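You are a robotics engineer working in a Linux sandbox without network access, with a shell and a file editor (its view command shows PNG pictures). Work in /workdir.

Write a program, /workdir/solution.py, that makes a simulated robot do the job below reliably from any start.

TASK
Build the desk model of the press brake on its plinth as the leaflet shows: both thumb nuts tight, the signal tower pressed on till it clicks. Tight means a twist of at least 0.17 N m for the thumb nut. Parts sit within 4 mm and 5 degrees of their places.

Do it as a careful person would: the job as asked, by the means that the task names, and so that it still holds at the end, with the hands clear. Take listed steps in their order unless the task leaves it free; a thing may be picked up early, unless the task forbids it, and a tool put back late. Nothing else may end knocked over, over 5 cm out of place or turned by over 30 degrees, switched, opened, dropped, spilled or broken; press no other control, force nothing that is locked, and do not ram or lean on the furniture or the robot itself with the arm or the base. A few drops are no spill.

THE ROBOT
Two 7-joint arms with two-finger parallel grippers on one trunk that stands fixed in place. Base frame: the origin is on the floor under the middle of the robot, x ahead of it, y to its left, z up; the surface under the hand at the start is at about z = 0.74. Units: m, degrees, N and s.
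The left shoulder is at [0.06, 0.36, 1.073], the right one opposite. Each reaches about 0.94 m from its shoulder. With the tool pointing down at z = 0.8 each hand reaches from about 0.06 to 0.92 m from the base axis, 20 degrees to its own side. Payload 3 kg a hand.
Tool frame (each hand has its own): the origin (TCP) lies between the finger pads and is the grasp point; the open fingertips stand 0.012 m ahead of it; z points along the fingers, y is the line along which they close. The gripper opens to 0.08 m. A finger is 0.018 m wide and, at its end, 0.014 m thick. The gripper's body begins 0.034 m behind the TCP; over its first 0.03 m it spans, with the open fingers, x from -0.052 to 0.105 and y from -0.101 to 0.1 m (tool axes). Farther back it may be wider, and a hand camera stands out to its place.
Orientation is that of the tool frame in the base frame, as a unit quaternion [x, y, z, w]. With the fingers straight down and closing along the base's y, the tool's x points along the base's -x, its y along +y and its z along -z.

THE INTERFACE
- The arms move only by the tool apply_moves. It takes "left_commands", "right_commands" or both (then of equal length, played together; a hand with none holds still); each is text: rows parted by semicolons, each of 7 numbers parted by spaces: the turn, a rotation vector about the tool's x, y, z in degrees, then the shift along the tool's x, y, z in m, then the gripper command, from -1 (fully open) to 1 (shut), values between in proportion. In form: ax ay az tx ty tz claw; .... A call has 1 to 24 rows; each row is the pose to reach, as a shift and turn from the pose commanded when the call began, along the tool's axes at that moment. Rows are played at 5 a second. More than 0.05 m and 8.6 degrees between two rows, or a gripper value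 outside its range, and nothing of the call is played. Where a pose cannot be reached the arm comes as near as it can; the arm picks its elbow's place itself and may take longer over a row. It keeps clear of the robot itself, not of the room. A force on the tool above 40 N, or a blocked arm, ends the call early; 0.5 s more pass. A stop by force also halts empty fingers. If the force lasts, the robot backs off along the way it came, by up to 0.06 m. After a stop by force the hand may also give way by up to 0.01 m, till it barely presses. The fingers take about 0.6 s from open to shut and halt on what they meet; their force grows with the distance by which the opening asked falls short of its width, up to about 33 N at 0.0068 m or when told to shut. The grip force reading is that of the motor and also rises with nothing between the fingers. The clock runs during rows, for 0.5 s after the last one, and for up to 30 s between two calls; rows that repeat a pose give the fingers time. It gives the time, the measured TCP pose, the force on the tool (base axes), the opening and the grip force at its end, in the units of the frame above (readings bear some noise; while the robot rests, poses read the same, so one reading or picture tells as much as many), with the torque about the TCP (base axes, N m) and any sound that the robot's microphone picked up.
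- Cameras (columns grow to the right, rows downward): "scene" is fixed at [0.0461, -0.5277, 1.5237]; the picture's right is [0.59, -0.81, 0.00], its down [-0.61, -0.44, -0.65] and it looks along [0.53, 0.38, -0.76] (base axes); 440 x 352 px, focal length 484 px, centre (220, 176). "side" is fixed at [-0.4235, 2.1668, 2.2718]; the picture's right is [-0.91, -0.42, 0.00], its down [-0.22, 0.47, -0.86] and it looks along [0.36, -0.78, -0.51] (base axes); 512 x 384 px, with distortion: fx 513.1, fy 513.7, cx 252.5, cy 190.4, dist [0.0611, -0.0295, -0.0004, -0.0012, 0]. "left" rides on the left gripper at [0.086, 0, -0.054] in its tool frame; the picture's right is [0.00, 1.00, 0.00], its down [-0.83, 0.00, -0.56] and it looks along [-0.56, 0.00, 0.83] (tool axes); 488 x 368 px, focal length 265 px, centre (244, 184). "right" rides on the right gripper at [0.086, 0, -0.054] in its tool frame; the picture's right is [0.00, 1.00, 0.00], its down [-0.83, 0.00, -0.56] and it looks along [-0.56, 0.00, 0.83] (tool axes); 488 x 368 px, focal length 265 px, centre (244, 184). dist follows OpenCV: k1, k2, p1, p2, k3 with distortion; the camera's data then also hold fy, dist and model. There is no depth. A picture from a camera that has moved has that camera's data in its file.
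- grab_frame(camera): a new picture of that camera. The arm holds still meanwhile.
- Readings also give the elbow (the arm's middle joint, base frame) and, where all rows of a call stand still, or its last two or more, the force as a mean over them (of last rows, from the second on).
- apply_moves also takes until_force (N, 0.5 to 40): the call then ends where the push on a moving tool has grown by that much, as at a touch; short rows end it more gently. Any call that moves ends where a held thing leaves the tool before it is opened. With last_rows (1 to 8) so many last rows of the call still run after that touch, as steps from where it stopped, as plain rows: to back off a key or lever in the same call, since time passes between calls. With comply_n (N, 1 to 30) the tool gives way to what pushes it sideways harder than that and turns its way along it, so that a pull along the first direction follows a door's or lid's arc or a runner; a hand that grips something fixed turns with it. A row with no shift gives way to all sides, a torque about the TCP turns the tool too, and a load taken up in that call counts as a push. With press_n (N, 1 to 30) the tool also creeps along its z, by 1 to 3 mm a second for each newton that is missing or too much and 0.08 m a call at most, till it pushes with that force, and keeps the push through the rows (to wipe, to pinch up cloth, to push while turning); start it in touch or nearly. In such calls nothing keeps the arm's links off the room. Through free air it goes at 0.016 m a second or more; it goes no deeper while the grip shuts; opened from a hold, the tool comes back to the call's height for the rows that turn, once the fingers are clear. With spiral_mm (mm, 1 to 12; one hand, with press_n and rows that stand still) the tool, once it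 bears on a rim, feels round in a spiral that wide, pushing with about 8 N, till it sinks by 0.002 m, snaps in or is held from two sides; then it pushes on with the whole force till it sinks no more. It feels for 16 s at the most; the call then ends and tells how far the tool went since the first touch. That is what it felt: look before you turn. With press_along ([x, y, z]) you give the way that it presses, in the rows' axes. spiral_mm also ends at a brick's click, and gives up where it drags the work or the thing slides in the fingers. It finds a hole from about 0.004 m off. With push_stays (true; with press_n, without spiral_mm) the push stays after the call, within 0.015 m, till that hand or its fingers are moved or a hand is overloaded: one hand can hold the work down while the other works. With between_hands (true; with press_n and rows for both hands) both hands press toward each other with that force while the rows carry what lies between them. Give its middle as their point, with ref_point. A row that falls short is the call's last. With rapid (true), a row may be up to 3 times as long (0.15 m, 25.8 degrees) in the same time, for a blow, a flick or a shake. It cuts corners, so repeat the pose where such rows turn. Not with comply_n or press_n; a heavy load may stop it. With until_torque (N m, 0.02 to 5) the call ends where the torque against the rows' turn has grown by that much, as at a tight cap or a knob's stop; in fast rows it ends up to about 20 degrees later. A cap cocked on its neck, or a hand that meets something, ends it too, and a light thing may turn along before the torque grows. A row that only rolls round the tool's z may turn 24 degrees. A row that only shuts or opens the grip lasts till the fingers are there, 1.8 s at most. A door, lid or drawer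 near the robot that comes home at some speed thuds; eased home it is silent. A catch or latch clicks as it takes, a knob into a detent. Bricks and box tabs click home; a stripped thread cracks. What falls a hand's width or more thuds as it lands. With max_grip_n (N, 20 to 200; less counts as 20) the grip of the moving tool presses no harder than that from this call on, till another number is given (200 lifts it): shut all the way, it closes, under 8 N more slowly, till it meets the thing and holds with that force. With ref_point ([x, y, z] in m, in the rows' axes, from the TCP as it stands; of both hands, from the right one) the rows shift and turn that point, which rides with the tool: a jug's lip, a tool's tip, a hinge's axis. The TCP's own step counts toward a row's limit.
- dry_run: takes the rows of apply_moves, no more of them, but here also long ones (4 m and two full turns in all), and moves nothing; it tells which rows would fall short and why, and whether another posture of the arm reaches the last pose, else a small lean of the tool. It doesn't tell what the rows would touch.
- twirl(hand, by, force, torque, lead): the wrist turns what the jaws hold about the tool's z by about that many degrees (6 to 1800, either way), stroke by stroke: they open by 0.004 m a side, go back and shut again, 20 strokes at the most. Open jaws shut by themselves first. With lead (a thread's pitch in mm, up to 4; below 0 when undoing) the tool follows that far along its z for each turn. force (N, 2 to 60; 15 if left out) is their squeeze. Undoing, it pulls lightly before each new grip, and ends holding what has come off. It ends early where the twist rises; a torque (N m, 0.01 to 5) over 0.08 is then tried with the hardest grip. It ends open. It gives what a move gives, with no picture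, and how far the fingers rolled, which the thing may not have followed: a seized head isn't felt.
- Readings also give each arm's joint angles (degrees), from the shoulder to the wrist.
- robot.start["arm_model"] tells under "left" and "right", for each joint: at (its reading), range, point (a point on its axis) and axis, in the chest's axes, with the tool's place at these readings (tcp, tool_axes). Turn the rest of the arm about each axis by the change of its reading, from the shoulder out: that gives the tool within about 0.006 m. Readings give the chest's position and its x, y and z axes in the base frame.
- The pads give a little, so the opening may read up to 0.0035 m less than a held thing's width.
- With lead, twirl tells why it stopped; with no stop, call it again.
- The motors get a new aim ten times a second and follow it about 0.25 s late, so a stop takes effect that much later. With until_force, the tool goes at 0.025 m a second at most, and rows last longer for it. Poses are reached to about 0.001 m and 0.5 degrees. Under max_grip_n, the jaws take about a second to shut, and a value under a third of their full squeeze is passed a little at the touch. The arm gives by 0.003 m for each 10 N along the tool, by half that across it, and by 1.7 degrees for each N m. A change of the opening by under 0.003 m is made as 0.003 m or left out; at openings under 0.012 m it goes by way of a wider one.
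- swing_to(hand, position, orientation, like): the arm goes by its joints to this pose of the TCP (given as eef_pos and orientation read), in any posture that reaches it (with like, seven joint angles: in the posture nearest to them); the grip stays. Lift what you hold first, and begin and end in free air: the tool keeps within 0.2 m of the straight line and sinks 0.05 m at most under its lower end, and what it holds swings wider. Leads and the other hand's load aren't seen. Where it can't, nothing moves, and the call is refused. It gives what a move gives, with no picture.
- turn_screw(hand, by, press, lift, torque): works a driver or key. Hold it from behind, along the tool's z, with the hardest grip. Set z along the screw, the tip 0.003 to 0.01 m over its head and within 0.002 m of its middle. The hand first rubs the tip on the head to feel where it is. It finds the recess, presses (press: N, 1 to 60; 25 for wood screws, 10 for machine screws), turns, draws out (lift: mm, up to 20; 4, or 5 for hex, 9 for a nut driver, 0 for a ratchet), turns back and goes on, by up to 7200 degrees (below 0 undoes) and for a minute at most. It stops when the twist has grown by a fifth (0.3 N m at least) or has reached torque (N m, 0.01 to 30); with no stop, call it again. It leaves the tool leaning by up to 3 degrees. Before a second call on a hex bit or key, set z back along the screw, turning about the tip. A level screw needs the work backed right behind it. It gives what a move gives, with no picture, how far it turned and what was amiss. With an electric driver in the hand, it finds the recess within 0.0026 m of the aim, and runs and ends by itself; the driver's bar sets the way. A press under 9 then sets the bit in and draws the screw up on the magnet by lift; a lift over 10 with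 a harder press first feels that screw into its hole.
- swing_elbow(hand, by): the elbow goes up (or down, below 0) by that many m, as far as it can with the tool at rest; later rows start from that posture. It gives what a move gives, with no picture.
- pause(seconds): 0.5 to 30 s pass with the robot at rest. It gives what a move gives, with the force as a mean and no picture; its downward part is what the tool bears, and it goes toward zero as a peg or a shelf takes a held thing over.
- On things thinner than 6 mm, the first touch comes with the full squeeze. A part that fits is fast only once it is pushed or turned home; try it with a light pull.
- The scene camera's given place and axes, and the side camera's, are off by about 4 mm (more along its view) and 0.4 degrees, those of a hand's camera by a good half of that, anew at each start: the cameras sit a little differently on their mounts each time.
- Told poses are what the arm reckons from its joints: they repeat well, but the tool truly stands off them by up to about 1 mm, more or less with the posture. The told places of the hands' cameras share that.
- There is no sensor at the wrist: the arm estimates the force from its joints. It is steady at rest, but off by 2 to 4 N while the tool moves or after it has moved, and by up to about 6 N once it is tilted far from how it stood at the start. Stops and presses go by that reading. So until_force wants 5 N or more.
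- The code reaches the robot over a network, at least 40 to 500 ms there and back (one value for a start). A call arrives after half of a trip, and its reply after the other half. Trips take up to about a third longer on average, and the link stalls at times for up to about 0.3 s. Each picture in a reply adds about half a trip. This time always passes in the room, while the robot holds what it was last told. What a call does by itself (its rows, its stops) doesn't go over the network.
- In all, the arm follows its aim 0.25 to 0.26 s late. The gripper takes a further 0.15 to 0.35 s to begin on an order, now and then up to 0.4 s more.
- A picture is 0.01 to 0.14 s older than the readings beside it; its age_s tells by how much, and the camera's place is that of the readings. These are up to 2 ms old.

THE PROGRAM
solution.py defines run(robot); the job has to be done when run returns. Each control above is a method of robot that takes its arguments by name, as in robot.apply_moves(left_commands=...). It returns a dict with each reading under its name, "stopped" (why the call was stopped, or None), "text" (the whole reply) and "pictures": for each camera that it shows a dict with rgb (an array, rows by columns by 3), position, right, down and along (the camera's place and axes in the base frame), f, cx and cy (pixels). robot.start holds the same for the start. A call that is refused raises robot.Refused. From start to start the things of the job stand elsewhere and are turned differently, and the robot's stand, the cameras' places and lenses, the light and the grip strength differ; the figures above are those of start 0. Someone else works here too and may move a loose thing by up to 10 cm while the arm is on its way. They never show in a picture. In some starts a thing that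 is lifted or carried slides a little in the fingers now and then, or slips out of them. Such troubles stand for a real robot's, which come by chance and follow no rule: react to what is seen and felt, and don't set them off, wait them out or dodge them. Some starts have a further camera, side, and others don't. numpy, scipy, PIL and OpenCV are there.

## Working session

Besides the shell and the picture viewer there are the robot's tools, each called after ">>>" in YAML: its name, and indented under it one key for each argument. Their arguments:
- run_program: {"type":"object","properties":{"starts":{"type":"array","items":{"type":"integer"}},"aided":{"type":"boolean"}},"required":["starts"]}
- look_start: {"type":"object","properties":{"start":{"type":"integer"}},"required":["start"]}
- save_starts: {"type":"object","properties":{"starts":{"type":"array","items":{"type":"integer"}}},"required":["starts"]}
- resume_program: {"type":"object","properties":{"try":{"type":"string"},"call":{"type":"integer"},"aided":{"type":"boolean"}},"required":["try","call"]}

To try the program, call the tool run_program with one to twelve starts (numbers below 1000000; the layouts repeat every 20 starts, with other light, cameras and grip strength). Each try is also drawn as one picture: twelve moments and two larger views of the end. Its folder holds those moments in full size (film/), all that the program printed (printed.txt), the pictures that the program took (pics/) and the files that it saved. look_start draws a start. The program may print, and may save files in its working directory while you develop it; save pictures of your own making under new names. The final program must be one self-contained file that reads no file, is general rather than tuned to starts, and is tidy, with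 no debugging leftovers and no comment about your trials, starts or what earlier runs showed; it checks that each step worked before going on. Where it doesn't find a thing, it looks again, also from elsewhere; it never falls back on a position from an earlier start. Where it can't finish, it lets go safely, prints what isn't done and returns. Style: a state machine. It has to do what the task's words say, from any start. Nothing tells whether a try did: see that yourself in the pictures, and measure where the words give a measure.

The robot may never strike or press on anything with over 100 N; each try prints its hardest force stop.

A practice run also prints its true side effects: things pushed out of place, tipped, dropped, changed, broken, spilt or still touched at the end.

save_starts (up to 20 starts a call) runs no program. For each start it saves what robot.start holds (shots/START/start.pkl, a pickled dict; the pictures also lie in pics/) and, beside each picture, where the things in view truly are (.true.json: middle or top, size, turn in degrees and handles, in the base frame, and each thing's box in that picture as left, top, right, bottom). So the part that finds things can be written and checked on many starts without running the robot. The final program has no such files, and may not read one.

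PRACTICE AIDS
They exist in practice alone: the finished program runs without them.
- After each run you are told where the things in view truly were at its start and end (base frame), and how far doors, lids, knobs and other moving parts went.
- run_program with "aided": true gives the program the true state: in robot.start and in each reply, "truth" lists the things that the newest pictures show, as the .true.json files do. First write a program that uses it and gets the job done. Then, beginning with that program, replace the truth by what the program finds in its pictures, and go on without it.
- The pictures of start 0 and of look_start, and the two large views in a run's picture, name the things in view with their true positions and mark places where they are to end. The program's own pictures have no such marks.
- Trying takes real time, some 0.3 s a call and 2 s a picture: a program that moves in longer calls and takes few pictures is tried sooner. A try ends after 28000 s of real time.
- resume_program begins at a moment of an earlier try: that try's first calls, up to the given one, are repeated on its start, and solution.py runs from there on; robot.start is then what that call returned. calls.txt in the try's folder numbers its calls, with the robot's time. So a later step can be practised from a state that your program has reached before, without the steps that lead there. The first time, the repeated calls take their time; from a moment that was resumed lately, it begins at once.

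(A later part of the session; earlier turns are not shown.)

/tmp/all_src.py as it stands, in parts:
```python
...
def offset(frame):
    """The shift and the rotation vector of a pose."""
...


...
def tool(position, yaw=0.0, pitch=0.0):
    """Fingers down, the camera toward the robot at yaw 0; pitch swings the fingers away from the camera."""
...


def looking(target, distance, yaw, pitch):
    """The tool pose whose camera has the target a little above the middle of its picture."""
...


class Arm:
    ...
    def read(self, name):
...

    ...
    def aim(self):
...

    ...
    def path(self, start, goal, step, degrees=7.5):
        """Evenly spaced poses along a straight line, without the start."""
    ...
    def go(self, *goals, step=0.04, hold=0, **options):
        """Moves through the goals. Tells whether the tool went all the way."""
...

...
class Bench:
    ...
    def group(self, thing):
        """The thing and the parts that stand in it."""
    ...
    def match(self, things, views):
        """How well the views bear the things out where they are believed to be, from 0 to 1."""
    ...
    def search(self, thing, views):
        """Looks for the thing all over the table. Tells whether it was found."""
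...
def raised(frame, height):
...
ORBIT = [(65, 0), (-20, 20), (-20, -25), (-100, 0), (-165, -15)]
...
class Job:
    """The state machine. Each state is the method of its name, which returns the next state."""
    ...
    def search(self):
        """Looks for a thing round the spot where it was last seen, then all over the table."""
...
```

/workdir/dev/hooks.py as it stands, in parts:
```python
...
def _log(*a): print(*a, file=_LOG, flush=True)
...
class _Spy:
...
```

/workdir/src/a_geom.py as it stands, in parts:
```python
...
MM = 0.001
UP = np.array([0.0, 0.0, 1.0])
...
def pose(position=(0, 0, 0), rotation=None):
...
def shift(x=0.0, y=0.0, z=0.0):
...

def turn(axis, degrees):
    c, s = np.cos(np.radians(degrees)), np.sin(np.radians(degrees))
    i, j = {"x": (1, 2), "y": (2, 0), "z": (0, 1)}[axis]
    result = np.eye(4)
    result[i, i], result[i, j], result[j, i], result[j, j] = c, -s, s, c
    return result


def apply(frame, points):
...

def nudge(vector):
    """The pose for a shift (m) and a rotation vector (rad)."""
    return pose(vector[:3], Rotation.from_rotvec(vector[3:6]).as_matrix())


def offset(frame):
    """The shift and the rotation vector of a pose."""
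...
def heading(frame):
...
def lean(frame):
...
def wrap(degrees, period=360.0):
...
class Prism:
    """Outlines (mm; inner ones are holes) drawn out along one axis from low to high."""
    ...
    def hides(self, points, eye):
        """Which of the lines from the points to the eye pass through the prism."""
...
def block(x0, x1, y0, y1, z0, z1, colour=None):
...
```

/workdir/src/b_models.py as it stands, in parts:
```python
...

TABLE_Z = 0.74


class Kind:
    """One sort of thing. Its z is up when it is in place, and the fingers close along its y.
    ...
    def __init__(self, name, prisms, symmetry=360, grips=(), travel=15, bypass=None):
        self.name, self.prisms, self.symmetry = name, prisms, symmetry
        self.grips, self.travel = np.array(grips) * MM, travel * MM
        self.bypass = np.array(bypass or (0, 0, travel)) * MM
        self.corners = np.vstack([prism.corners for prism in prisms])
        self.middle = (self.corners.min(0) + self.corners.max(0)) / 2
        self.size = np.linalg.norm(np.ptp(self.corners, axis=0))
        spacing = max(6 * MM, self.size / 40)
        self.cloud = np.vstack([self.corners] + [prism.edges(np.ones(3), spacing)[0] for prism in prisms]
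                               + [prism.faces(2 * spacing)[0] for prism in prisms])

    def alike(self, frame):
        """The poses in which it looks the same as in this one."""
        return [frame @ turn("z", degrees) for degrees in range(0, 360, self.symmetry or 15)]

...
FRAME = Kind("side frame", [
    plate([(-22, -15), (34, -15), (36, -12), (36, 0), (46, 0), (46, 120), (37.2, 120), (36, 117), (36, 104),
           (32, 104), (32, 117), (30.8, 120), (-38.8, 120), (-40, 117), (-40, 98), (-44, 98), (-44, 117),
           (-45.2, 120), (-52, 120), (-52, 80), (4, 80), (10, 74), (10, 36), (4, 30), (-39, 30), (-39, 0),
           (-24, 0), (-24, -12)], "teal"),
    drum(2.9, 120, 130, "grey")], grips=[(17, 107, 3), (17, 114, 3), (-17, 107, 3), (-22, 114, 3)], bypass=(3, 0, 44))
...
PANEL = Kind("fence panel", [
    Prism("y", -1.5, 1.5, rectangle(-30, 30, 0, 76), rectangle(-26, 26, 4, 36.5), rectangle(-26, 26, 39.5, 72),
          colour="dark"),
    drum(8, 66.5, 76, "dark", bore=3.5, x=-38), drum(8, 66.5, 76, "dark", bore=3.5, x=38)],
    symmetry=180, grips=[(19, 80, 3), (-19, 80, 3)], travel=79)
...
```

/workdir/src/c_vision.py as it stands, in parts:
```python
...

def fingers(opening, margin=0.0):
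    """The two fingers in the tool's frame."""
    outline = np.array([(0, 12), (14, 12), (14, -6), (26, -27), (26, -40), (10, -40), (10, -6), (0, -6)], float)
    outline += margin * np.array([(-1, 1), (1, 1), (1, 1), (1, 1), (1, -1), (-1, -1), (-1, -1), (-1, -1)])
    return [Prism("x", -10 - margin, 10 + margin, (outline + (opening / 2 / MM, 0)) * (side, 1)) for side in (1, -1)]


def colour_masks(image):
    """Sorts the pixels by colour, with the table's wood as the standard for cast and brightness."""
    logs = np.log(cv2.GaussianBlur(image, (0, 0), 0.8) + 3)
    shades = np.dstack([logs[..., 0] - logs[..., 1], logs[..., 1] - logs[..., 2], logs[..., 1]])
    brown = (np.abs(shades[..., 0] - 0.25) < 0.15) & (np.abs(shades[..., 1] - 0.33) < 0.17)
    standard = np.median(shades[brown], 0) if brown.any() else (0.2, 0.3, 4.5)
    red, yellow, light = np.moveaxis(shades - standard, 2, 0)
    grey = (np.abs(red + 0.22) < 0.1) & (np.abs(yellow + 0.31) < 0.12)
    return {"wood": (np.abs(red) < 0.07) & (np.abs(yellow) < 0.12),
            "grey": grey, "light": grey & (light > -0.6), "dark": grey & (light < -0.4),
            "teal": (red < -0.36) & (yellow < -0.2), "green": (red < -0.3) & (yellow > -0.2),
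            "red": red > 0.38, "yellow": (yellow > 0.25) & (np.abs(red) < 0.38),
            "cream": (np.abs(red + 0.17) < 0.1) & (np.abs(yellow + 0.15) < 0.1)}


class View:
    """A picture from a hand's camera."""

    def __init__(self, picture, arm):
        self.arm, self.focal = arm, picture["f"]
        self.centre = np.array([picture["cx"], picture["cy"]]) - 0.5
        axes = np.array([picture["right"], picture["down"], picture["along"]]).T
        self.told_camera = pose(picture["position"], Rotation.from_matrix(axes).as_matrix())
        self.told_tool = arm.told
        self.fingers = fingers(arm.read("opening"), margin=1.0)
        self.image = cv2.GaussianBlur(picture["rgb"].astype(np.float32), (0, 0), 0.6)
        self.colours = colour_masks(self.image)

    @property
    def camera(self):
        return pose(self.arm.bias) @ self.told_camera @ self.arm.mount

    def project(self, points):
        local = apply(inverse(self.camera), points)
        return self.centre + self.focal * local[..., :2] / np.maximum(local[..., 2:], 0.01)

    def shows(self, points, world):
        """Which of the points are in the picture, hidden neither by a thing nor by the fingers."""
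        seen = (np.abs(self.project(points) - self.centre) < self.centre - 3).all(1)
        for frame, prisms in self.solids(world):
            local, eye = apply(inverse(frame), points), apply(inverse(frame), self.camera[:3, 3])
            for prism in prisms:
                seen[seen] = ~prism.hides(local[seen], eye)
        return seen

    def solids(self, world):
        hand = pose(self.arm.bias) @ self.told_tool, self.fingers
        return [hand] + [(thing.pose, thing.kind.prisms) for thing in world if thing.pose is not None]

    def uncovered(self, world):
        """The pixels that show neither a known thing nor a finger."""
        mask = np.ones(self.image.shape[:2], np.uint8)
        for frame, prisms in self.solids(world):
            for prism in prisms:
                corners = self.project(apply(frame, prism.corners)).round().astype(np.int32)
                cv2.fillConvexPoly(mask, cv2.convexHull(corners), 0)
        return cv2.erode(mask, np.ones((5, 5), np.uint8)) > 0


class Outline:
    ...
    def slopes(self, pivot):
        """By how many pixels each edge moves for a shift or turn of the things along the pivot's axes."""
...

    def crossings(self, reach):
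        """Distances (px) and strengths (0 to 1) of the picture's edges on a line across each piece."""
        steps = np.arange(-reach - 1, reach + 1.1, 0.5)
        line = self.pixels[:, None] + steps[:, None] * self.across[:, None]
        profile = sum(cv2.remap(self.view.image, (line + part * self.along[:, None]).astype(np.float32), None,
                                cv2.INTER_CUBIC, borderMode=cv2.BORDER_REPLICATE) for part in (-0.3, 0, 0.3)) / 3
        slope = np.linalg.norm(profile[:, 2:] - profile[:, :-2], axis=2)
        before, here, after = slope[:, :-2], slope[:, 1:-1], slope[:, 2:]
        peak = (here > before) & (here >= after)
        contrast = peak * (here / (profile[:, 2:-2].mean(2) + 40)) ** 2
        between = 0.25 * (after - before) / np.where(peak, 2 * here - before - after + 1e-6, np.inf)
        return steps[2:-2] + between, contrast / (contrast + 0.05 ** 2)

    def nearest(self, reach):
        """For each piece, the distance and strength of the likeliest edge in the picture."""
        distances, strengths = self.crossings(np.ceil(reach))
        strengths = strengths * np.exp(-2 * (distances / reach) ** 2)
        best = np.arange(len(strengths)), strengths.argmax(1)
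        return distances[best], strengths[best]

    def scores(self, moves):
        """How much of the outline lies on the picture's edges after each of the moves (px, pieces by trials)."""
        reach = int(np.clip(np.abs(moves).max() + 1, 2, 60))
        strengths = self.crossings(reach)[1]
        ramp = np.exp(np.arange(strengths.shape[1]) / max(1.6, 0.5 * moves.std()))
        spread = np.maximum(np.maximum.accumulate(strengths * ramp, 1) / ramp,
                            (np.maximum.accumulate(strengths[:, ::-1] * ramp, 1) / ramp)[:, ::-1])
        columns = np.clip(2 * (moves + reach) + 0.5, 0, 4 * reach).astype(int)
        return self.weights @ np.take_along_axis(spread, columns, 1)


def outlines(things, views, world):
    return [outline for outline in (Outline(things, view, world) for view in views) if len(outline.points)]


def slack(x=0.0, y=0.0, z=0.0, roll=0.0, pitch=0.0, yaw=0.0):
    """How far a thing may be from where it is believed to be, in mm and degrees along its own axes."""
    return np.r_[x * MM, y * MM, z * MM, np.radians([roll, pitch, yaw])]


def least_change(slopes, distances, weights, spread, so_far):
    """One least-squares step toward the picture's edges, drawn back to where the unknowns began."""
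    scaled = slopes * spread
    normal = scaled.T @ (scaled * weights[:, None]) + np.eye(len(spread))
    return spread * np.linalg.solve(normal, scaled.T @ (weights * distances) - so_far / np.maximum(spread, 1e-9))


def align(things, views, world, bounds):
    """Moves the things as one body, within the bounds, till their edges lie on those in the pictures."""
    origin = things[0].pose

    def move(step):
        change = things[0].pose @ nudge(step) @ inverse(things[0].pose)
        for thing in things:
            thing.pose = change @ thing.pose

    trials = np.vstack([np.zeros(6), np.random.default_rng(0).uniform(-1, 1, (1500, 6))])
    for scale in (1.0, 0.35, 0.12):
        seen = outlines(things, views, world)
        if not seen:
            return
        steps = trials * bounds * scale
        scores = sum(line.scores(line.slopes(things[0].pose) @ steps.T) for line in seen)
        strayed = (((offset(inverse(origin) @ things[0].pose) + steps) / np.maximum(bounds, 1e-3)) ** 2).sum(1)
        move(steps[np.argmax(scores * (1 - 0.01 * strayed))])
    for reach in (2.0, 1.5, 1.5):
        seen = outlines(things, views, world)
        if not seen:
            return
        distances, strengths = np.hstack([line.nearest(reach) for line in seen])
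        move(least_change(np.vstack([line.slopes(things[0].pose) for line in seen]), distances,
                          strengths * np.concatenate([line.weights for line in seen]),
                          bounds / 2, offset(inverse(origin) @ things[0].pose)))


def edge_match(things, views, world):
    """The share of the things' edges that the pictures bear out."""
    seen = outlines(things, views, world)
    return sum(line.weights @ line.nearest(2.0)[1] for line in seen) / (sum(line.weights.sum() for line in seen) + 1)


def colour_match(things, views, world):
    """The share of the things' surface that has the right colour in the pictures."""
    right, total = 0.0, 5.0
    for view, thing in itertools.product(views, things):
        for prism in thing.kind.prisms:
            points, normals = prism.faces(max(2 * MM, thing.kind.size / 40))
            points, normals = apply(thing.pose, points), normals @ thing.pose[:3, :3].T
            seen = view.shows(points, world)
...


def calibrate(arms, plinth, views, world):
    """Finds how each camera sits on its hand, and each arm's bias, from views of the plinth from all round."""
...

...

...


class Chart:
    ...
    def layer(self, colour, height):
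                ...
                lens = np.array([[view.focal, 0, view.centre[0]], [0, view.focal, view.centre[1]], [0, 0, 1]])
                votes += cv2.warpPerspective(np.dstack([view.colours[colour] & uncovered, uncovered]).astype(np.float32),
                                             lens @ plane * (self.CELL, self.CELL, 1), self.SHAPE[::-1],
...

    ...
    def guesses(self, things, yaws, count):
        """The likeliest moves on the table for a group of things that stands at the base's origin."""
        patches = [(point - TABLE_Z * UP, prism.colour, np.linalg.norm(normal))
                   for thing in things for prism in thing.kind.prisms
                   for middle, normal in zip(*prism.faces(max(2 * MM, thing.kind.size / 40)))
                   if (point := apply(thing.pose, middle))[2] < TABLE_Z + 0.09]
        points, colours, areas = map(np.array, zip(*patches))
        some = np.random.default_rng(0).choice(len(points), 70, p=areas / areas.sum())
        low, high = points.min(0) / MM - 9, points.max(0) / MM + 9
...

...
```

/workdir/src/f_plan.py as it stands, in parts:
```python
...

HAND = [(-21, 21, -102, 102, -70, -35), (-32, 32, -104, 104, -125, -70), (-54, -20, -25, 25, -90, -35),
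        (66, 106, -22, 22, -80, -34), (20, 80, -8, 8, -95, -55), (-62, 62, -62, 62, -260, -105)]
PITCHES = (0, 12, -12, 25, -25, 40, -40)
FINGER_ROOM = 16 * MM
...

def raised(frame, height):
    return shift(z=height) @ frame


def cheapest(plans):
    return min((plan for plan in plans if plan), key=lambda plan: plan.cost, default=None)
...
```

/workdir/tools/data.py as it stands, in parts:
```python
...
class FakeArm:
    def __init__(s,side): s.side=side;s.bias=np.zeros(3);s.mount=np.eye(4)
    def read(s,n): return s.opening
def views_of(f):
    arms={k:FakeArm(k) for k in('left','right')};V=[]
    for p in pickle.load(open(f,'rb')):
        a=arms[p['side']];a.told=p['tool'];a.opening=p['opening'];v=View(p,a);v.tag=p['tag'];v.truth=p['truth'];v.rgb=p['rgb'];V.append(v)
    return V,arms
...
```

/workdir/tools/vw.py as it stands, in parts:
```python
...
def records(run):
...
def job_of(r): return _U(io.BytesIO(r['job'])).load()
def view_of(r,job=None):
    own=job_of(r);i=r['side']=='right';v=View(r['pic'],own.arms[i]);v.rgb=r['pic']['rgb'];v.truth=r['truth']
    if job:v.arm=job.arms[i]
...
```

View /workdir/view/v.png

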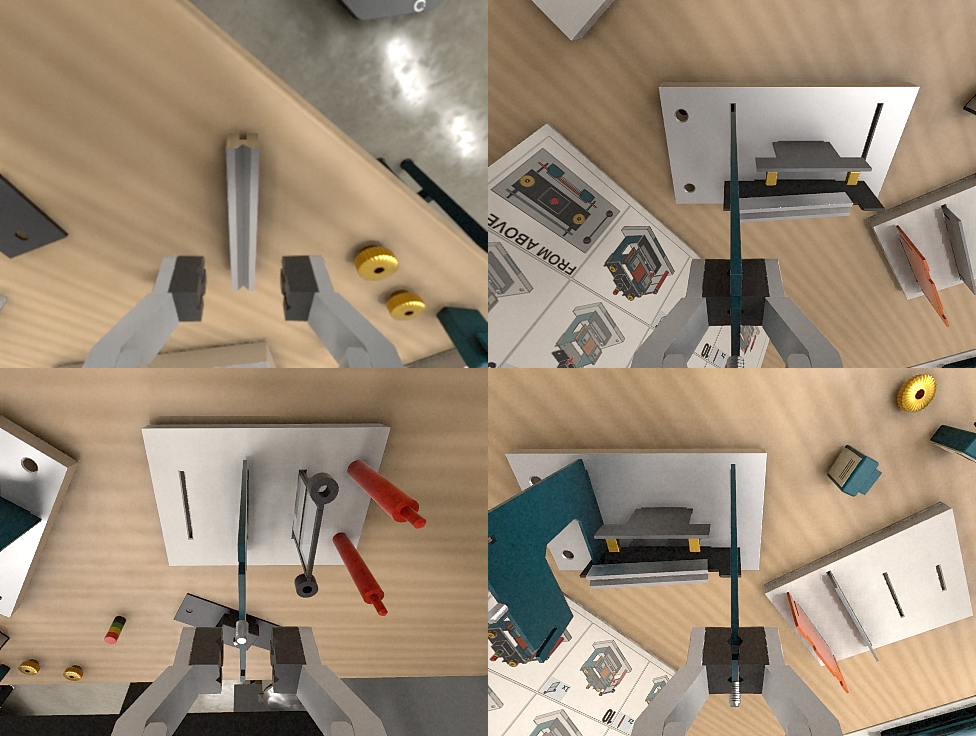

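```bash
cd /workdir && cat > dev/exp_posture.py <<'E'
def run(robot):
    _D.robot = r = _Spy(robot); job = Job(r); _D.job = job
    def show(a, tag): _log(tag, np.round(a.read('joint angles')).astype(int), np.array(a.read('elbow')), offset(inverse(a.commanded) @ a.told) * _K)
    for a in job.arms:
        a.rest = tool((0.47, 0.39 * a.sign, 1.1)); a.go(raised(a.aim, max(0, 1.05 - a.aim[2, 3]))); a.go(a.rest)
    for a in job.arms:
        s = a.sign; home = list(a.read('joint angles'))
        def elbow(by):
            a.reply = r.swing_elbow(hand=a.side, by=by); show(a, 'ELBOW %s' % by)
        for rep in range(2):
            for yaw, pitch in ORBIT: a.go(looking((0.6, -0.05 * s, 0.82), 0.23, yaw * s, pitch))
            if rep: elbow(0.1); elbow(0.1)
            a.go(a.rest)
            a.go(tool((0.6, 0.2 * s, 0.95), -90 * s))
            a.go(tool((0.38, 0.1 * s, 0.92), 60 * s))
            if rep: elbow(0.05)
            a.go(tool((0.7, -0.1 * s, 0.95), -150 * s))
            if rep: elbow(0.2)
            a.go(a.rest)
            if not rep:
                like = [0, home[1], 0, home[3], 0, home[5], 0]
                a.reply = r.swing_to(hand=a.side, position=list(a.rest[:3, 3]), orientation=[0, 1, 0, 0], like=like); show(a, 'SWING')
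        elbow(0.1)
E
python build.py dev/exp_posture.py
```

```text
1387 lines
```

>>> run_program:
  starts: [41]
  aided: true

```text
start 41: the program ran to its end; ended at 180 s after 60 calls; force stops 0; side effects: none; picture: runs/012_start41/film.png
truly, at the start (base frame, m): model plinth middle [0.573, -0.079, 0.749], turned 134.0 degrees; model bed middle [0.571, 0.188, 0.772], turned -110.0 degrees; model die middle [0.37, -0.057, 0.748], turned 76.0 degrees; model back gauge middle [0.517, 0.208, 0.774], turned -110.0 degrees; side frame middle [0.556, -0.297, 0.815], turned -84.0 degrees; side frame middle [0.561, -0.347, 0.815], turned -84.0 degrees; tie bar middle [0.618, 0.17, 0.762], turned -110.0 degrees; model ram middle [0.664, 0.153, 0.775], turned -110.0 degrees; drive housing middle [0.419, 0.183, 0.76], turned 69.0 degrees; drive housing middle [0.344, 0.168, 0.76], turned 69.0 degrees; top cover middle [0.406, -0.426, 0.754], turned -131.0 degrees; fence post middle [0.548, -0.437, 0.796], turned -84.0 degrees; fence post middle [0.612, -0.43, 0.796], turned -84.0 degrees; fence panel middle [0.575, -0.392, 0.781], turned -84.0 degrees; thumb nut middle [0.695, -0.27, 0.747], turned -131.0 degrees; thumb nut middle [0.428, 0.012, 0.747], turned 91.0 degrees
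truly, at the end (base frame, m): model plinth middle [0.573, -0.079, 0.749], turned 134.0 degrees; model bed middle [0.571, 0.188, 0.772], turned -110.0 degrees; model die middle [0.37, -0.057, 0.748], turned 76.0 degrees; model back gauge middle [0.517, 0.208, 0.774], turned -110.0 degrees; side frame middle [0.556, -0.297, 0.815], turned -84.0 degrees; side frame middle [0.561, -0.347, 0.815], turned -84.0 degrees; tie bar middle [0.618, 0.17, 0.762], turned -110.0 degrees; model ram middle [0.664, 0.153, 0.775], turned -110.0 degrees; drive housing middle [0.419, 0.183, 0.76], turned 69.0 degrees; drive housing middle [0.344, 0.168, 0.76], turned 69.0 degrees; top cover middle [0.406, -0.426, 0.754], turned -131.0 degrees; fence post middle [0.548, -0.437, 0.796], turned -84.0 degrees; fence post middle [0.612, -0.43, 0.796], turned -84.0 degrees; fence panel middle [0.575, -0.392, 0.781], turned -84.0 degrees; thumb nut middle [0.695, -0.27, 0.747], turned -131.0 degrees; thumb nut middle [0.428, 0.012, 0.747], turned 91.0 degrees
```

```bash
cd /workdir && python tools/lg.py 012_start41 q | sed -E 's/ F \[[^]]*\] Mz [-0-9.]* o [0-9.]*//; s/err \[[^]]*\]//' | head -42
```

```text
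 #1 1s l [630. 284.5 1049.7]  q [6 6 2 115 0 60 8] elb [0.17 0.35 1.38] 
 #2 3s l [469. 389.8 1100.]  q [0 -26 -4 140 -2 65 -3] elb [-0. 0.37 1.39] 
 #3 4s r [558.2 -195.7 1049.8]  q [13 -3 5 125 0 58 18] elb [0.12 -0.34 1.39] 
 #4 6s r [469.2 -390.6 1099.7]  q [4 -26 -7 140 -3 65 -2] elb [-0. -0.38 1.39] 
 #5 9s l [591.3 -68.6 971.7]  q [24 30 18 93 -10 59 110] elb [0.26 0.24 1.31] 
 #6 12s l [533.5 -25.4 955.]  q [13 14 26 126 -29 25 42] elb [0.2 0.29 1.36] 
 #7 14s l [635.4 -63.2 965.6] left hand out of reach, approached as far as the arm can: row 6 (row 6: the arm is stretched; short by 0.007 m and 3.0 degrees)  q [25 62 25 37 -14 104 21] elb [0.33 0.19 1.15] NOT ARRIVED
 #8 17s l [604.2 -29.8 971.7]  q [0 34 44 95 -26 62 -49] elb [0.29 0.3 1.3] 
 #9 19s l [581.2 -55.5 972.1]  q [-2 33 50 103 -47 56 -96] elb [0.28 0.3 1.31] 
 #10 25s l [469.5 389.7 1101.]  q [-45 -32 36 139 20 68 -20] elb [0.02 0.25 1.38] 
 #11 28s l [599.6 199.8 949.8]  q [-31 17 49 122 -18 48 -61] elb [0.22 0.38 1.36] 
 #12 33s l [379.8 100.3 919.9]  q [-18 -14 60 153 21 36 84] elb [0.04 0.28 1.39] 
 #13 38s l [645.2 -65.2 943.6]  q [-2 55 58 78 -47 72 -56] elb [0.35 0.3 1.22] 
 #14 40s l [699.3 -99.8 948.9]  q [13 68 56 46 -50 84 -100] elb [0.35 0.22 1.15] 
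 #15 44s l [469.2 389.2 1100.2]  q [-127 41 131 138 -31 74 22] elb [0.01 0.53 1.35] 
 #16 50s l {'position': [(0.47), (0.39), (1.1)], 'orientation': [0, 1, 0, 0], 'like': [0, -25.6, 0, 140.5, 0, 64.8, 0]} [470. 390.1 1099.4]
SWING [-2 -25 -2 140 -1 65 -3] [0. 0.36 1.39] [-0.2 0.3 0.65 0.26 0. 0.06]
 #17 53s l [591. -68.6 971.7]  q [23 30 20 92 -11 60 111] elb [0.26 0.25 1.31] 
 #18 56s l [533.1 -25. 955.5]  q [12 14 27 126 -31 25 43] elb [0.2 0.29 1.36] 
 #19 58s l [635.9 -63.2 965.] left hand out of reach, approached as far as the arm can: row 7 (row 7: the arm is stretched; short by 0.007 m and 2.0 degrees)  q [27 67 26 28 -16 109 20] elb [0.33 0.18 1.13] NOT ARRIVED
 #20 61s l [604.2 -29.8 972.3]  q [4 32 38 96 -23 60 -51] elb [0.28 0.3 1.31] 
 #21 64s l [581.3 -55.3 972.7]  q [2 30 45 103 -43 54 -98] elb [0.27 0.3 1.32] 
 #22 65s l {'by': 0.1} [581.5 -55.1 972.2] left hand out of reach, approached as far as the arm can: row 1
ELBOW 0.1 [24 24 19 105 -27 47 -107] [0.23 0.26 1.33] [0.33 0.07 -0.04 -0.08 -0.17 -0.17]
 #23 66s l {'by': 0.1} [581.7 -54.6 971.9] left hand out of reach, approached as far as the arm can: row 1
ELBOW 0.1 [24 24 19 105 -27 47 -106] [0.23 0.26 1.33] [0.56 -0.36 0.33 -0.08 -0.17 -0.17]
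 #24 71s l [469. 390.6 1099.9]  q [-6 -25 2 140 1 65 -5] elb [-0. 0.35 1.39] 
 #25 74s l [600.3 199.6 949.8]  q [8 12 8 123 -2 46 -72] elb [0.2 0.33 1.37] 
 #26 79s l [380.7 99.7 919.1]  q [20 -8 19 153 5 34 96] elb [0.08 0.32 1.4] 
 #27 80s l {'by': 0.05} [380.7 99.8 919.] left hand out of reach, approached as far as the arm can: row 1
ELBOW 0.05 [20 -8 19 153 5 34 96] [0.08 0.32 1.4] [-0.15 -0.52 0.78 -0.08 0.08 0.06]
 #28 86s l [645.5 -65.5 944.5]  q [15 42 29 81 -22 63 -67] elb [0.31 0.25 1.26] 
 #29 87s l [700.1 -99.3 949.8]  q [21 60 31 48 -27 77 -106] elb [0.33 0.21 1.17] 
 #30 88s l {'by': 0.2} [700.4 -99.7 950.3] left hand out of reach, approached as far as the arm can: row 1
ELBOW 0.2 [26 58 21 49 -18 76 -108] [0.32 0.2 1.18] [0.39 0.08 -0.35 0.01 -0.06 -0.24]
 #31 93s l [469.4 389.9 1099.6]  q [-6 -26 2 140 1 65 -4] elb [-0. 0.35 1.39] 
 #32 94s l {'by': 0.1} [469.5 389.9 1099.3] left hand out of reach, approached as far as the arm can: row 1
ELBOW 0.1 [-6 -25 2 140 1 65 -5] [-0. 0.35 1.39] [0.35 -0.07 0.6 -0.32 -0.06 -0.11]
 #33 97s r [591.2 67.9 972.1]  q [26 30 15 93 -9 59 109] elb [0.25 -0.24 1.31] 
 #34 100s r [533.6 25.7 955.2]  q [16 14 23 126 -28 24 42] elb [0.2 -0.29 1.36] 
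 #35 102s r [636.4 63.1 964.5] right hand out of reach, approached as far as the arm can: row 7 (row 7: the arm is stretched; short by 0.007 m and 2.0 degrees)  q [29 68 22 26 -13 110 19] elb [0.33 -0.18 1.12] NOT ARRIVED
 #36 106s r [603.3 29.7 972.5]  q [10 30 30 96 -17 59 -54] elb [0.27 -0.28 1.31] 
```

```bash
cd /workdir && cp -r src /tmp/src_v1 && python - <<'E'
p='src/c_vision.py';s=open(p).read()
s=s.replace('''def fingers(opening, margin=0.0):
    """The two fingers in the tool's frame."""
    outline = np.array([(0, 12), (14, 12), (14, -6), (26, -27), (26, -40), (10, -40), (10, -6), (0, -6)], float)
    outline += margin * np.array([(-1, 1), (1, 1), (1, 1), (1, 1), (1, -1), (-1, -1), (-1, -1), (-1, -1)])
    return [Prism("x", -10 - margin, 10 + margin, (outline + (opening / 2 / MM, 0)) * (side, 1)) for side in (1, -1)]
''','''COLOURS = ("wood", "grey", "light", "dark", "teal", "green", "red", "yellow", "cream")
EDGE_ANGLES = np.arange(0, 180, 15)


def fingers(opening):
    """The two fingers, a little oversize, in the tool's frame."""
    outline = np.array([(-1, 13), (15, 13), (15, -5), (27, -26), (27, -41), (9, -41), (9, -7), (-1, -7)])
    return [Prism("x", -11, 11, (outline + (opening / 2 / MM, 0)) * (side, 1)) for side in (1, -1)]
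''')
s=s.replace('''    return {"wood": (np.abs(red) < 0.07) & (np.abs(yellow) < 0.12),
            "grey": grey, "light": grey & (light > -0.6), "dark": grey & (light < -0.4),
            "teal": (red < -0.36) & (yellow < -0.2), "green": (red < -0.3) & (yellow > -0.2),
            "red": red > 0.38, "yellow": (yellow > 0.25) & (np.abs(red) < 0.38),
            "cream": (np.abs(red + 0.17) < 0.1) & (np.abs(yellow + 0.15) < 0.1)}
''','''    masks = {"wood": (np.abs(red) < 0.07) & (np.abs(yellow) < 0.12),
             "grey": grey, "light": grey & (light > -0.6), "dark": grey & (light < -0.4),
             "teal": (red < -0.36) & (yellow < -0.2), "green": (red < -0.3) & (yellow > -0.2),
             "red": red > 0.38, "yellow": (yellow > 0.25) & (np.abs(red) < 0.38),
             "cream": (np.abs(red + 0.17) < 0.1) & (np.abs(yellow + 0.15) < 0.1)}
    return np.dstack([masks[colour] for colour in COLOURS])


def edge_strength(slope, brightness):
    contrast = (slope / (brightness + 40)) ** 2
    return contrast / (contrast + 0.05 ** 2)


def edge_maps(image):
    """For each direction, how near each pixel is to a strong edge that faces that way, from 0 to 255."""
    dx, dy = (cv2.Sobel(image, -1, *order, scale=1 / 8) for order in ((1, 0), (0, 1)))
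    slope = np.sqrt((dx ** 2 + dy ** 2).sum(2))
    angle = np.arctan2(2 * (dx * dy).sum(2), (dx ** 2 - dy ** 2).sum(2)) / 2
    grid, across = np.float32(np.dstack(np.indices(slope.shape)[::-1])), np.dstack([np.cos(angle), np.sin(angle)])
    beside = np.maximum(*(cv2.remap(slope, grid + side * across, None, cv2.INTER_LINEAR) for side in (1, -1)))
    strength = np.uint8(255 * (slope >= beside) * edge_strength(slope, image.mean(2)))
    sharp = strength[..., None] * (np.abs(wrap(np.degrees(angle)[..., None] - EDGE_ANGLES, 180)) < 22)
    return np.max([np.uint8(share * cv2.dilate(sharp, np.ones((size, size), np.uint8)))
                   for size, share in ((1, 1), (3, 0.75), (5, 0.45), (9, 0.28), (15, 0.16), (27, 0.08))], 0)
''')
a=s.index('class View:');b=s.index('    def uncovered(self, world):')
s=s[:a]+'''class View:
    """A picture from a hand's camera."""

    def __init__(self, picture, arm, other):
        self.arm, self.focal = arm, picture["f"]
        self.centre = np.array([picture["cx"], picture["cy"]]) - 0.5
        axes = np.array([picture["right"], picture["down"], picture["along"]]).T
        self.told_camera = pose(picture["position"], Rotation.from_matrix(axes).as_matrix())
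        self.hands = [(arm.pose, fingers(arm.read("opening"))),
                      (other.pose, fingers(other.read("opening")) + [block(*box) for box in HAND])]
        self.image = cv2.GaussianBlur(picture["rgb"].astype(np.float32), (0, 0), 0.6)
        self.colours, self.edges = colour_masks(self.image), edge_maps(self.image)

    @property
    def camera(self):
        return pose(self.arm.bias) @ self.told_camera @ self.arm.mount

    def pixels(self, local):
        return self.centre + self.focal * local[..., :2] / np.maximum(local[..., 2:], 0.01)

    def project(self, points):
        return self.pixels(apply(inverse(self.camera), points))

    def sample(self, maps, layers, points, moves):
        """The value of each point's layer of the maps at its place in the picture, after each of the moves."""
        frames = inverse(self.camera) @ moves
        pixels = self.pixels(points @ frames[:, :3, :3].transpose(0, 2, 1) + frames[:, None, :3, 3]) + 0.5
        columns, rows = (np.clip(pixels[..., axis], 0, maps.shape[1 - axis] - 1).astype(int) for axis in (0, 1))
        return maps[rows, columns, layers]

    def shows(self, points, world):
        """Which of the points are in the picture, hidden neither by a thing nor by a hand."""
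        seen = (np.abs(self.project(points) - self.centre) < self.centre - 3).all(1)
        seen[seen] = in_sight(points[seen], self.camera[:3, 3], self.solids(world))
        return seen

    def solids(self, world):
        return self.hands + [(thing.pose, thing.kind.prisms) for thing in world if thing.pose is not None]

'''+s[b:]
s=s.replace('''class View:''','''def in_sight(points, eye, solids):
    """Which of the points the eye sees past the solids (each a pose and its prisms)."""
    seen = np.ones(len(points), bool)
    for frame, prisms in solids:
        local, local_eye = apply(inverse(frame), points), apply(inverse(frame), eye)
        for prism in prisms:
            seen[seen] = ~prism.hides(local[seen], local_eye)
    return seen


class View:''')
a=s.index('    def crossings(self, reach):');b=s.index('def outlines(things')
s=s[:a]+'''    def nearest(self, reach):
        """For each piece, the distance (px) and the strength of the likeliest edge on a line across it."""
        steps = np.arange(-3, 3.1, 0.5)
        line = self.pixels[:, None] + steps[:, None] * self.across[:, None]
        profile = sum(cv2.remap(self.view.image, np.float32(line + part * self.along[:, None]), None,
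                                cv2.INTER_CUBIC, borderMode=cv2.BORDER_REPLICATE) for part in (-0.3, 0, 0.3)) / 3
        slope = np.linalg.norm(profile[:, 2:] - profile[:, :-2], axis=2)
        before, here, after = slope[:, :-2], slope[:, 1:-1], slope[:, 2:]
        peak = (here > before) & (here >= after)
        distances = steps[2:-2] + 0.25 * (after - before) / np.where(peak, 2 * here - before - after + 1e-6, np.inf)
        strengths = peak * edge_strength(here, profile[:, 2:-2].mean(2)) * np.exp(-2 * (distances / reach) ** 2)
        best = np.arange(len(strengths)), strengths.argmax(1)
        return distances[best], strengths[best]

    def scores(self, moves):
        """How much of the outline lies on the picture's edges after each of the moves."""
        some = slice(None, None, len(self.points) // 300 + 1)
        layers = np.round(np.degrees(np.arctan2(*self.across[some].T[::-1])) / EDGE_ANGLES[1]).astype(int)
        found = self.view.sample(self.view.edges, layers % len(EDGE_ANGLES), self.points[some], moves)
        return found @ self.weights[some] * some.step


class Skin:
    """The patches of some things' surface that one view should show, with their colours and areas (px)."""

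    def __init__(self, things, view, world):
        points = np.vstack([apply(thing.pose, thing.kind.patches) for thing in things])
        normals = np.vstack([thing.kind.normals @ thing.pose[:3, :3].T for thing in things])
        seen = view.shows(points, world)
        self.view, self.points = view, points[seen]
        self.colours = np.array([COLOURS.index(colour) for thing in things for colour in thing.kind.colours])[seen]
        self.areas = apparent_areas(self.points, normals[seen], view.camera[:3, 3]) * view.focal ** 2

    def scores(self, moves):
        """The area that has the right colour in the picture after each of the moves."""
        some = slice(None, None, len(self.points) // 150 + 1)
        found = self.view.sample(self.view.colours, self.colours[some], self.points[some], moves)
        return found @ self.areas[some] * self.areas.sum() / (self.areas[some].sum() + 1e-6)


def apparent_areas(points, normals, eye):
    return np.abs(((points - eye) * normals).sum(1)) / np.linalg.norm(points - eye, axis=1) ** 3


def right_colour(skins, moves):
    return sum(skin.scores(moves) for skin in skins) / (sum(skin.areas.sum() for skin in skins) + 5)


'''+s[b:]
a=s.index('def align(things');b=s.index('def edge_match(')
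s=s[:a]+'''def evolve(merit, size=48, generations=24):
    """The six numbers from -1 to 1 of the greatest merit, by differential evolution."""
    dice = np.random.default_rng(0)
    herd = dice.uniform(-1, 1, (600, 6)) * np.linspace(0, 1, 600)[:, None] ** 0.5
    merits = merit(herd)
    fittest = np.argsort(-merits)[:size]
    herd, merits = herd[fittest], merits[fittest]
    for _ in range(generations):
        leaders = herd[dice.choice(np.argsort(-merits)[:size // 6], size)]
        young = np.clip(herd + 0.6 * (leaders - herd + dice.permutation(herd) - dice.permutation(herd)), -1, 1)
        young_merits = merit(young)
        better = young_merits > merits
        herd[better], merits[better] = young[better], young_merits[better]
    return herd[merits.argmax()]


def align(things, views, world, bounds, pivot=None):
    """Moves the things as one body till they lie on what the pictures show.

    The bounds hold along the pivot's axes; without one, along those of the first thing.
    """
    pivot = things[0].pose if pivot is None else pivot
    first_poses = [thing.pose for thing in things]

    def moves(steps):
        return pivot @ nudge(steps) @ inverse(pivot)

    def move(step):
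        for thing, first in zip(things, first_poses):
            thing.pose = moves(step) @ first

    def merit(shares):
        trials = moves(shares * bounds)
        return (sum(line.scores(trials) for line in lines) * (0.3 + right_colour(skins, trials))
                * (1 - 0.015 * (shares[:, bounds > 0] ** 2).sum(1)))

    lines, skins = outlines(things, views, world), [Skin(things, view, world) for view in views]
    found = evolve(merit) * bounds if lines else np.zeros(6)
    for reach in (2.0, 1.5, 1.5):
        move(found)
        lines = outlines(things, views, world)
        if lines:
            distances, strengths = np.hstack([line.nearest(reach) for line in lines])
            found += least_change(np.vstack([line.slopes(pivot @ nudge(found)) for line in lines]), distances,
                                  strengths * np.concatenate([line.weights for line in lines]), bounds / 2, found)
    move(found)


'''+s[b:]
a=s.index('    right, total = 0.0, 5.0');b=s.index('def calibrate(')
s=s[:a]+'''    return right_colour([Skin(things, view, world) for view in views], np.eye(4)[None])[0]


'''+s[b:]
s=s.replace("np.dstack([view.colours[colour] & uncovered, uncovered]).astype(np.float32),","np.float32(np.dstack([shown, uncovered])),")
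s=s.replace("""                votes += cv2.warp""","""                shown = view.colours[..., COLOURS.index(colour)] & uncovered
                votes += cv2.warp""")
s=s.replace('''        patches = [(point - TABLE_Z * UP, prism.colour, np.linalg.norm(normal))
                   for thing in things for prism in thing.kind.prisms
                   for middle, normal in zip(*prism.faces(max(2 * MM, thing.kind.size / 40)))
                   if (point := apply(thing.pose, middle))[2] < TABLE_Z + 0.09]
        points, colours, areas = map(np.array, zip(*patches))
''','''        points = np.vstack([apply(thing.pose, thing.kind.patches) for thing in things]) - TABLE_Z * UP
        colours = np.concatenate([thing.kind.colours for thing in things])
        areas = np.linalg.norm(np.vstack([thing.kind.normals for thing in things]), axis=1) * (points[:, 2] < 0.09)
''')
open(p,'w').write(s)

p='src/a_geom.py';s=open(p).read()
s=s.replace('''def nudge(vector):
    """The pose for a shift (m) and a rotation vector (rad)."""
    return pose(vector[:3], Rotation.from_rotvec(vector[3:6]).as_matrix())
''','''def nudge(vector):
    """The pose for a shift (m) and a rotation vector (rad), or a stack of poses for rows of them."""
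    result = np.tile(np.eye(4), (*vector.shape[:-1], 1, 1))
    result[..., :3, 3], result[..., :3, :3] = vector[..., :3], Rotation.from_rotvec(vector[..., 3:6]).as_matrix()
    return result
''')
s=s.replace('''def turn(axis, degrees):''','''def raised(frame, height):
    return shift(z=height) @ frame


def turn(axis, degrees):''')
open(p,'w').write(s)

p='src/b_models.py';s=open(p).read()
s=s.replace('''                               + [prism.faces(2 * spacing)[0] for prism in prisms])
''','''                               + [prism.faces(2 * spacing)[0] for prism in prisms])
        faces = [prism.faces(max(2 * MM, self.size / 40)) for prism in prisms]
        self.patches, self.normals = map(np.vstack, zip(*faces))
        self.colours = [prism.colour for prism, (points, _) in zip(prisms, faces) for _ in points]
''')
s=s.replace('''TABLE_Z = 0.74
''','''TABLE_Z = 0.74
HAND = [(-21, 21, -102, 102, -70, -35), (-32, 32, -104, 104, -125, -70), (-54, -20, -25, 25, -90, -35),
        (66, 106, -22, 22, -80, -34), (20, 80, -8, 8, -95, -55), (-62, 62, -62, 62, -260, -105)]
''')
open(p,'w').write(s)
p='src/f_plan.py';s=open(p).read()
s=s.replace('''HAND = [(-21, 21, -102, 102, -70, -35), (-32, 32, -104, 104, -125, -70), (-54, -20, -25, 25, -90, -35),
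        (66, 106, -22, 22, -80, -34), (20, 80, -8, 8, -95, -55), (-62, 62, -62, 62, -260, -105)]
''','').replace('''def raised(frame, height):
    return shift(z=height) @ frame


''','')
open(p,'w').write(s)
p='tools/data.py';s=open(p).read()
s=s.replace("    def read(s,n): return s.opening\n","    def read(s,n): return s.opening\n    pose=property(lambda s:pose(s.bias)@s.told)\nFAR=FakeArm('x');FAR.told=shift(0,0,-3);FAR.opening=.08\n").replace("View(p,a)","View(p,a,FAR)")
open(p,'w').write(s)
p='tools/vw.py';s=open(p).read()
s=s.replace("View(r['pic'],own.arms[i])","View(r['pic'],own.arms[i],own.arms[1-i])")
open(p,'w').write(s)
E
cat > /tmp/t1.py <<'E'
import sys,time;sys.path[:0]=['/workdir/tools']
from vw import *
cv2.setNumThreads(1)
R=records('011_start36');J=job_of(R[19]);B=J.bench
t=time.time();V=[view_of(R[n],J) for n in range(1,9)];print('views',time.time()-t)
def err(p,T):
    c=[u for u in T if u['name'].endswith(p.kind.name)]
    if not c: return p.middle
    u=min(c,key=lambda u:np.linalg.norm(u['centre']-p.middle));return p.pose[:3,:3].T@(u['centre']-p.middle)*1e3, round(wrap(u['yaw']+90*(p.kind in(FRAME,PANEL))-heading(p.pose),p.kind.symmetry or .01),1),u['tilt'],round(lean(p.pose),1)
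T=sum((v.truth for v in V),[])
for p in B.things: p.pose=None
for p in B.things:
    if p.pose is None:
        t=time.time();r=B.search(p,V);print(p.kind.name,r and err(p,T),r and round(B.match(B.group(p),V),2),'%.1fs'%(time.time()-t))
J=job_of(R[26]);v=view_of(R[26],J);p=J.plan.part;print(err(p,v.truth));t=time.time();align([p],[v],J.bench.things,slack(25,25,yaw=15));print(err(p,v.truth),J.bench.match([p],[v]),time.time()-t)
for n in (20,23,31,34):
  J=job_of(R[n]);v=view_of(R[n],J);p=J.plan.part;print(p.kind.name,err(p,v.truth),J.bench.match([p],[v]))
  for k in range(2):align([p],[v],J.bench.things,slack(12,.6,28,.4,25,.4),J.plan.arm.pose);print('  ',err(p,v.truth),J.bench.match([p],[v]))
E
python /tmp/t1.py
```

```text
views 0.758735179901123
plinth (array([-0.73,  0.27,  0.  ]), np.float64(-0.1), 0, np.float64(0.0)) 0.76 3.6s
rack of plates [0.56 0.21 0.75] 0.55 3.3s
rack of frames [ 0.69 -0.29  0.75] 0.65 4.0s
leaflet [0.94 0.02 0.87] 0.65 1.4s
die (array([ 0.23, -0.3 ,  0.  ]), np.float64(-0.3), 0, np.float64(0.0)) 0.69 1.0s
drive housing (array([ 0.78, -0.27, -0.05]), np.float64(-0.7), 0, np.float64(0.0)) 0.61 7.2s
drive housing (array([-0.78, -0.69, -0.05]), np.float64(1.9), 0, np.float64(0.0)) 0.51 7.0s
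top cover (array([ 0.19, -0.06, -0.5 ]), np.float64(-0.3), 0, np.float64(0.0)) 0.7 2.5s
thumb nut (array([ 0.29, -0.22,  0.25]), np.float64(-0.0), 0, np.float64(0.0)) 0.79 1.9s
thumb nut (array([0.99, 0.49, 0.25]), np.float64(0.0), 0, np.float64(0.0)) 0.76 1.1s
signal tower [ 0.54 -0.12  0.76] 0.56 1.5s
(array([14.32, -0.29,  0.  ]), np.float64(-0.3), 0, np.float64(0.0))
(array([-0.13, -0.13,  0.  ]), np.float64(-0.2), 0, np.float64(0.0)) 0.613444800484403 0.09306478500366211
back gauge (array([ 0.4 ,  0.55, -1.  ]), np.float64(-0.3), 0, np.float64(0.1)) 0.5162990250938914
   (array([2.74, 0.19, 0.2 ]), np.float64(-0.4), 0, np.float64(1.1)) 0.8276434461847425
   (array([2.79, 0.18, 0.24]), np.float64(-0.3), 0, np.float64(1.1)) 0.8277945600959868
bed (array([-0.32, -0.04,  0.14]), np.float64(0.0), 0, np.float64(0.1)) 0.2652724909902448
   (array([-0.93,  0.32,  3.55]), np.float64(-0.1), 0, np.float64(1.8)) 0.7486012677073399
   (array([-1.  ,  0.32,  3.88]), np.float64(-0.0), 0, np.float64(2.0)) 0.7510482891021524
side frame (array([-0.15,  0.01, -0.01]), np.float64(-0.3), 0, np.float64(0.3)) 0.5826991197661109
   (array([-0.11,  0.44, -0.36]), np.float64(-0.3), 0, np.float64(0.0)) 0.8313731467874069
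   (array([ 0.07,  0.48, -0.3 ]), np.float64(-0.3), 0, np.float64(0.1)) 0.8314653240263599
side frame (array([ -6.03,   0.21, -27.02]), np.float64(-0.2), 14, np.float64(0.3)) 0.40173466532309376
   (array([-2.21,  0.33,  2.25]), np.float64(-0.3), 14, np.float64(7.1)) 0.6143972686966424
   (array([-5.32,  0.43, 15.37]), np.float64(-0.3), 14, np.float64(1.2)) 0.8105229754163226
```

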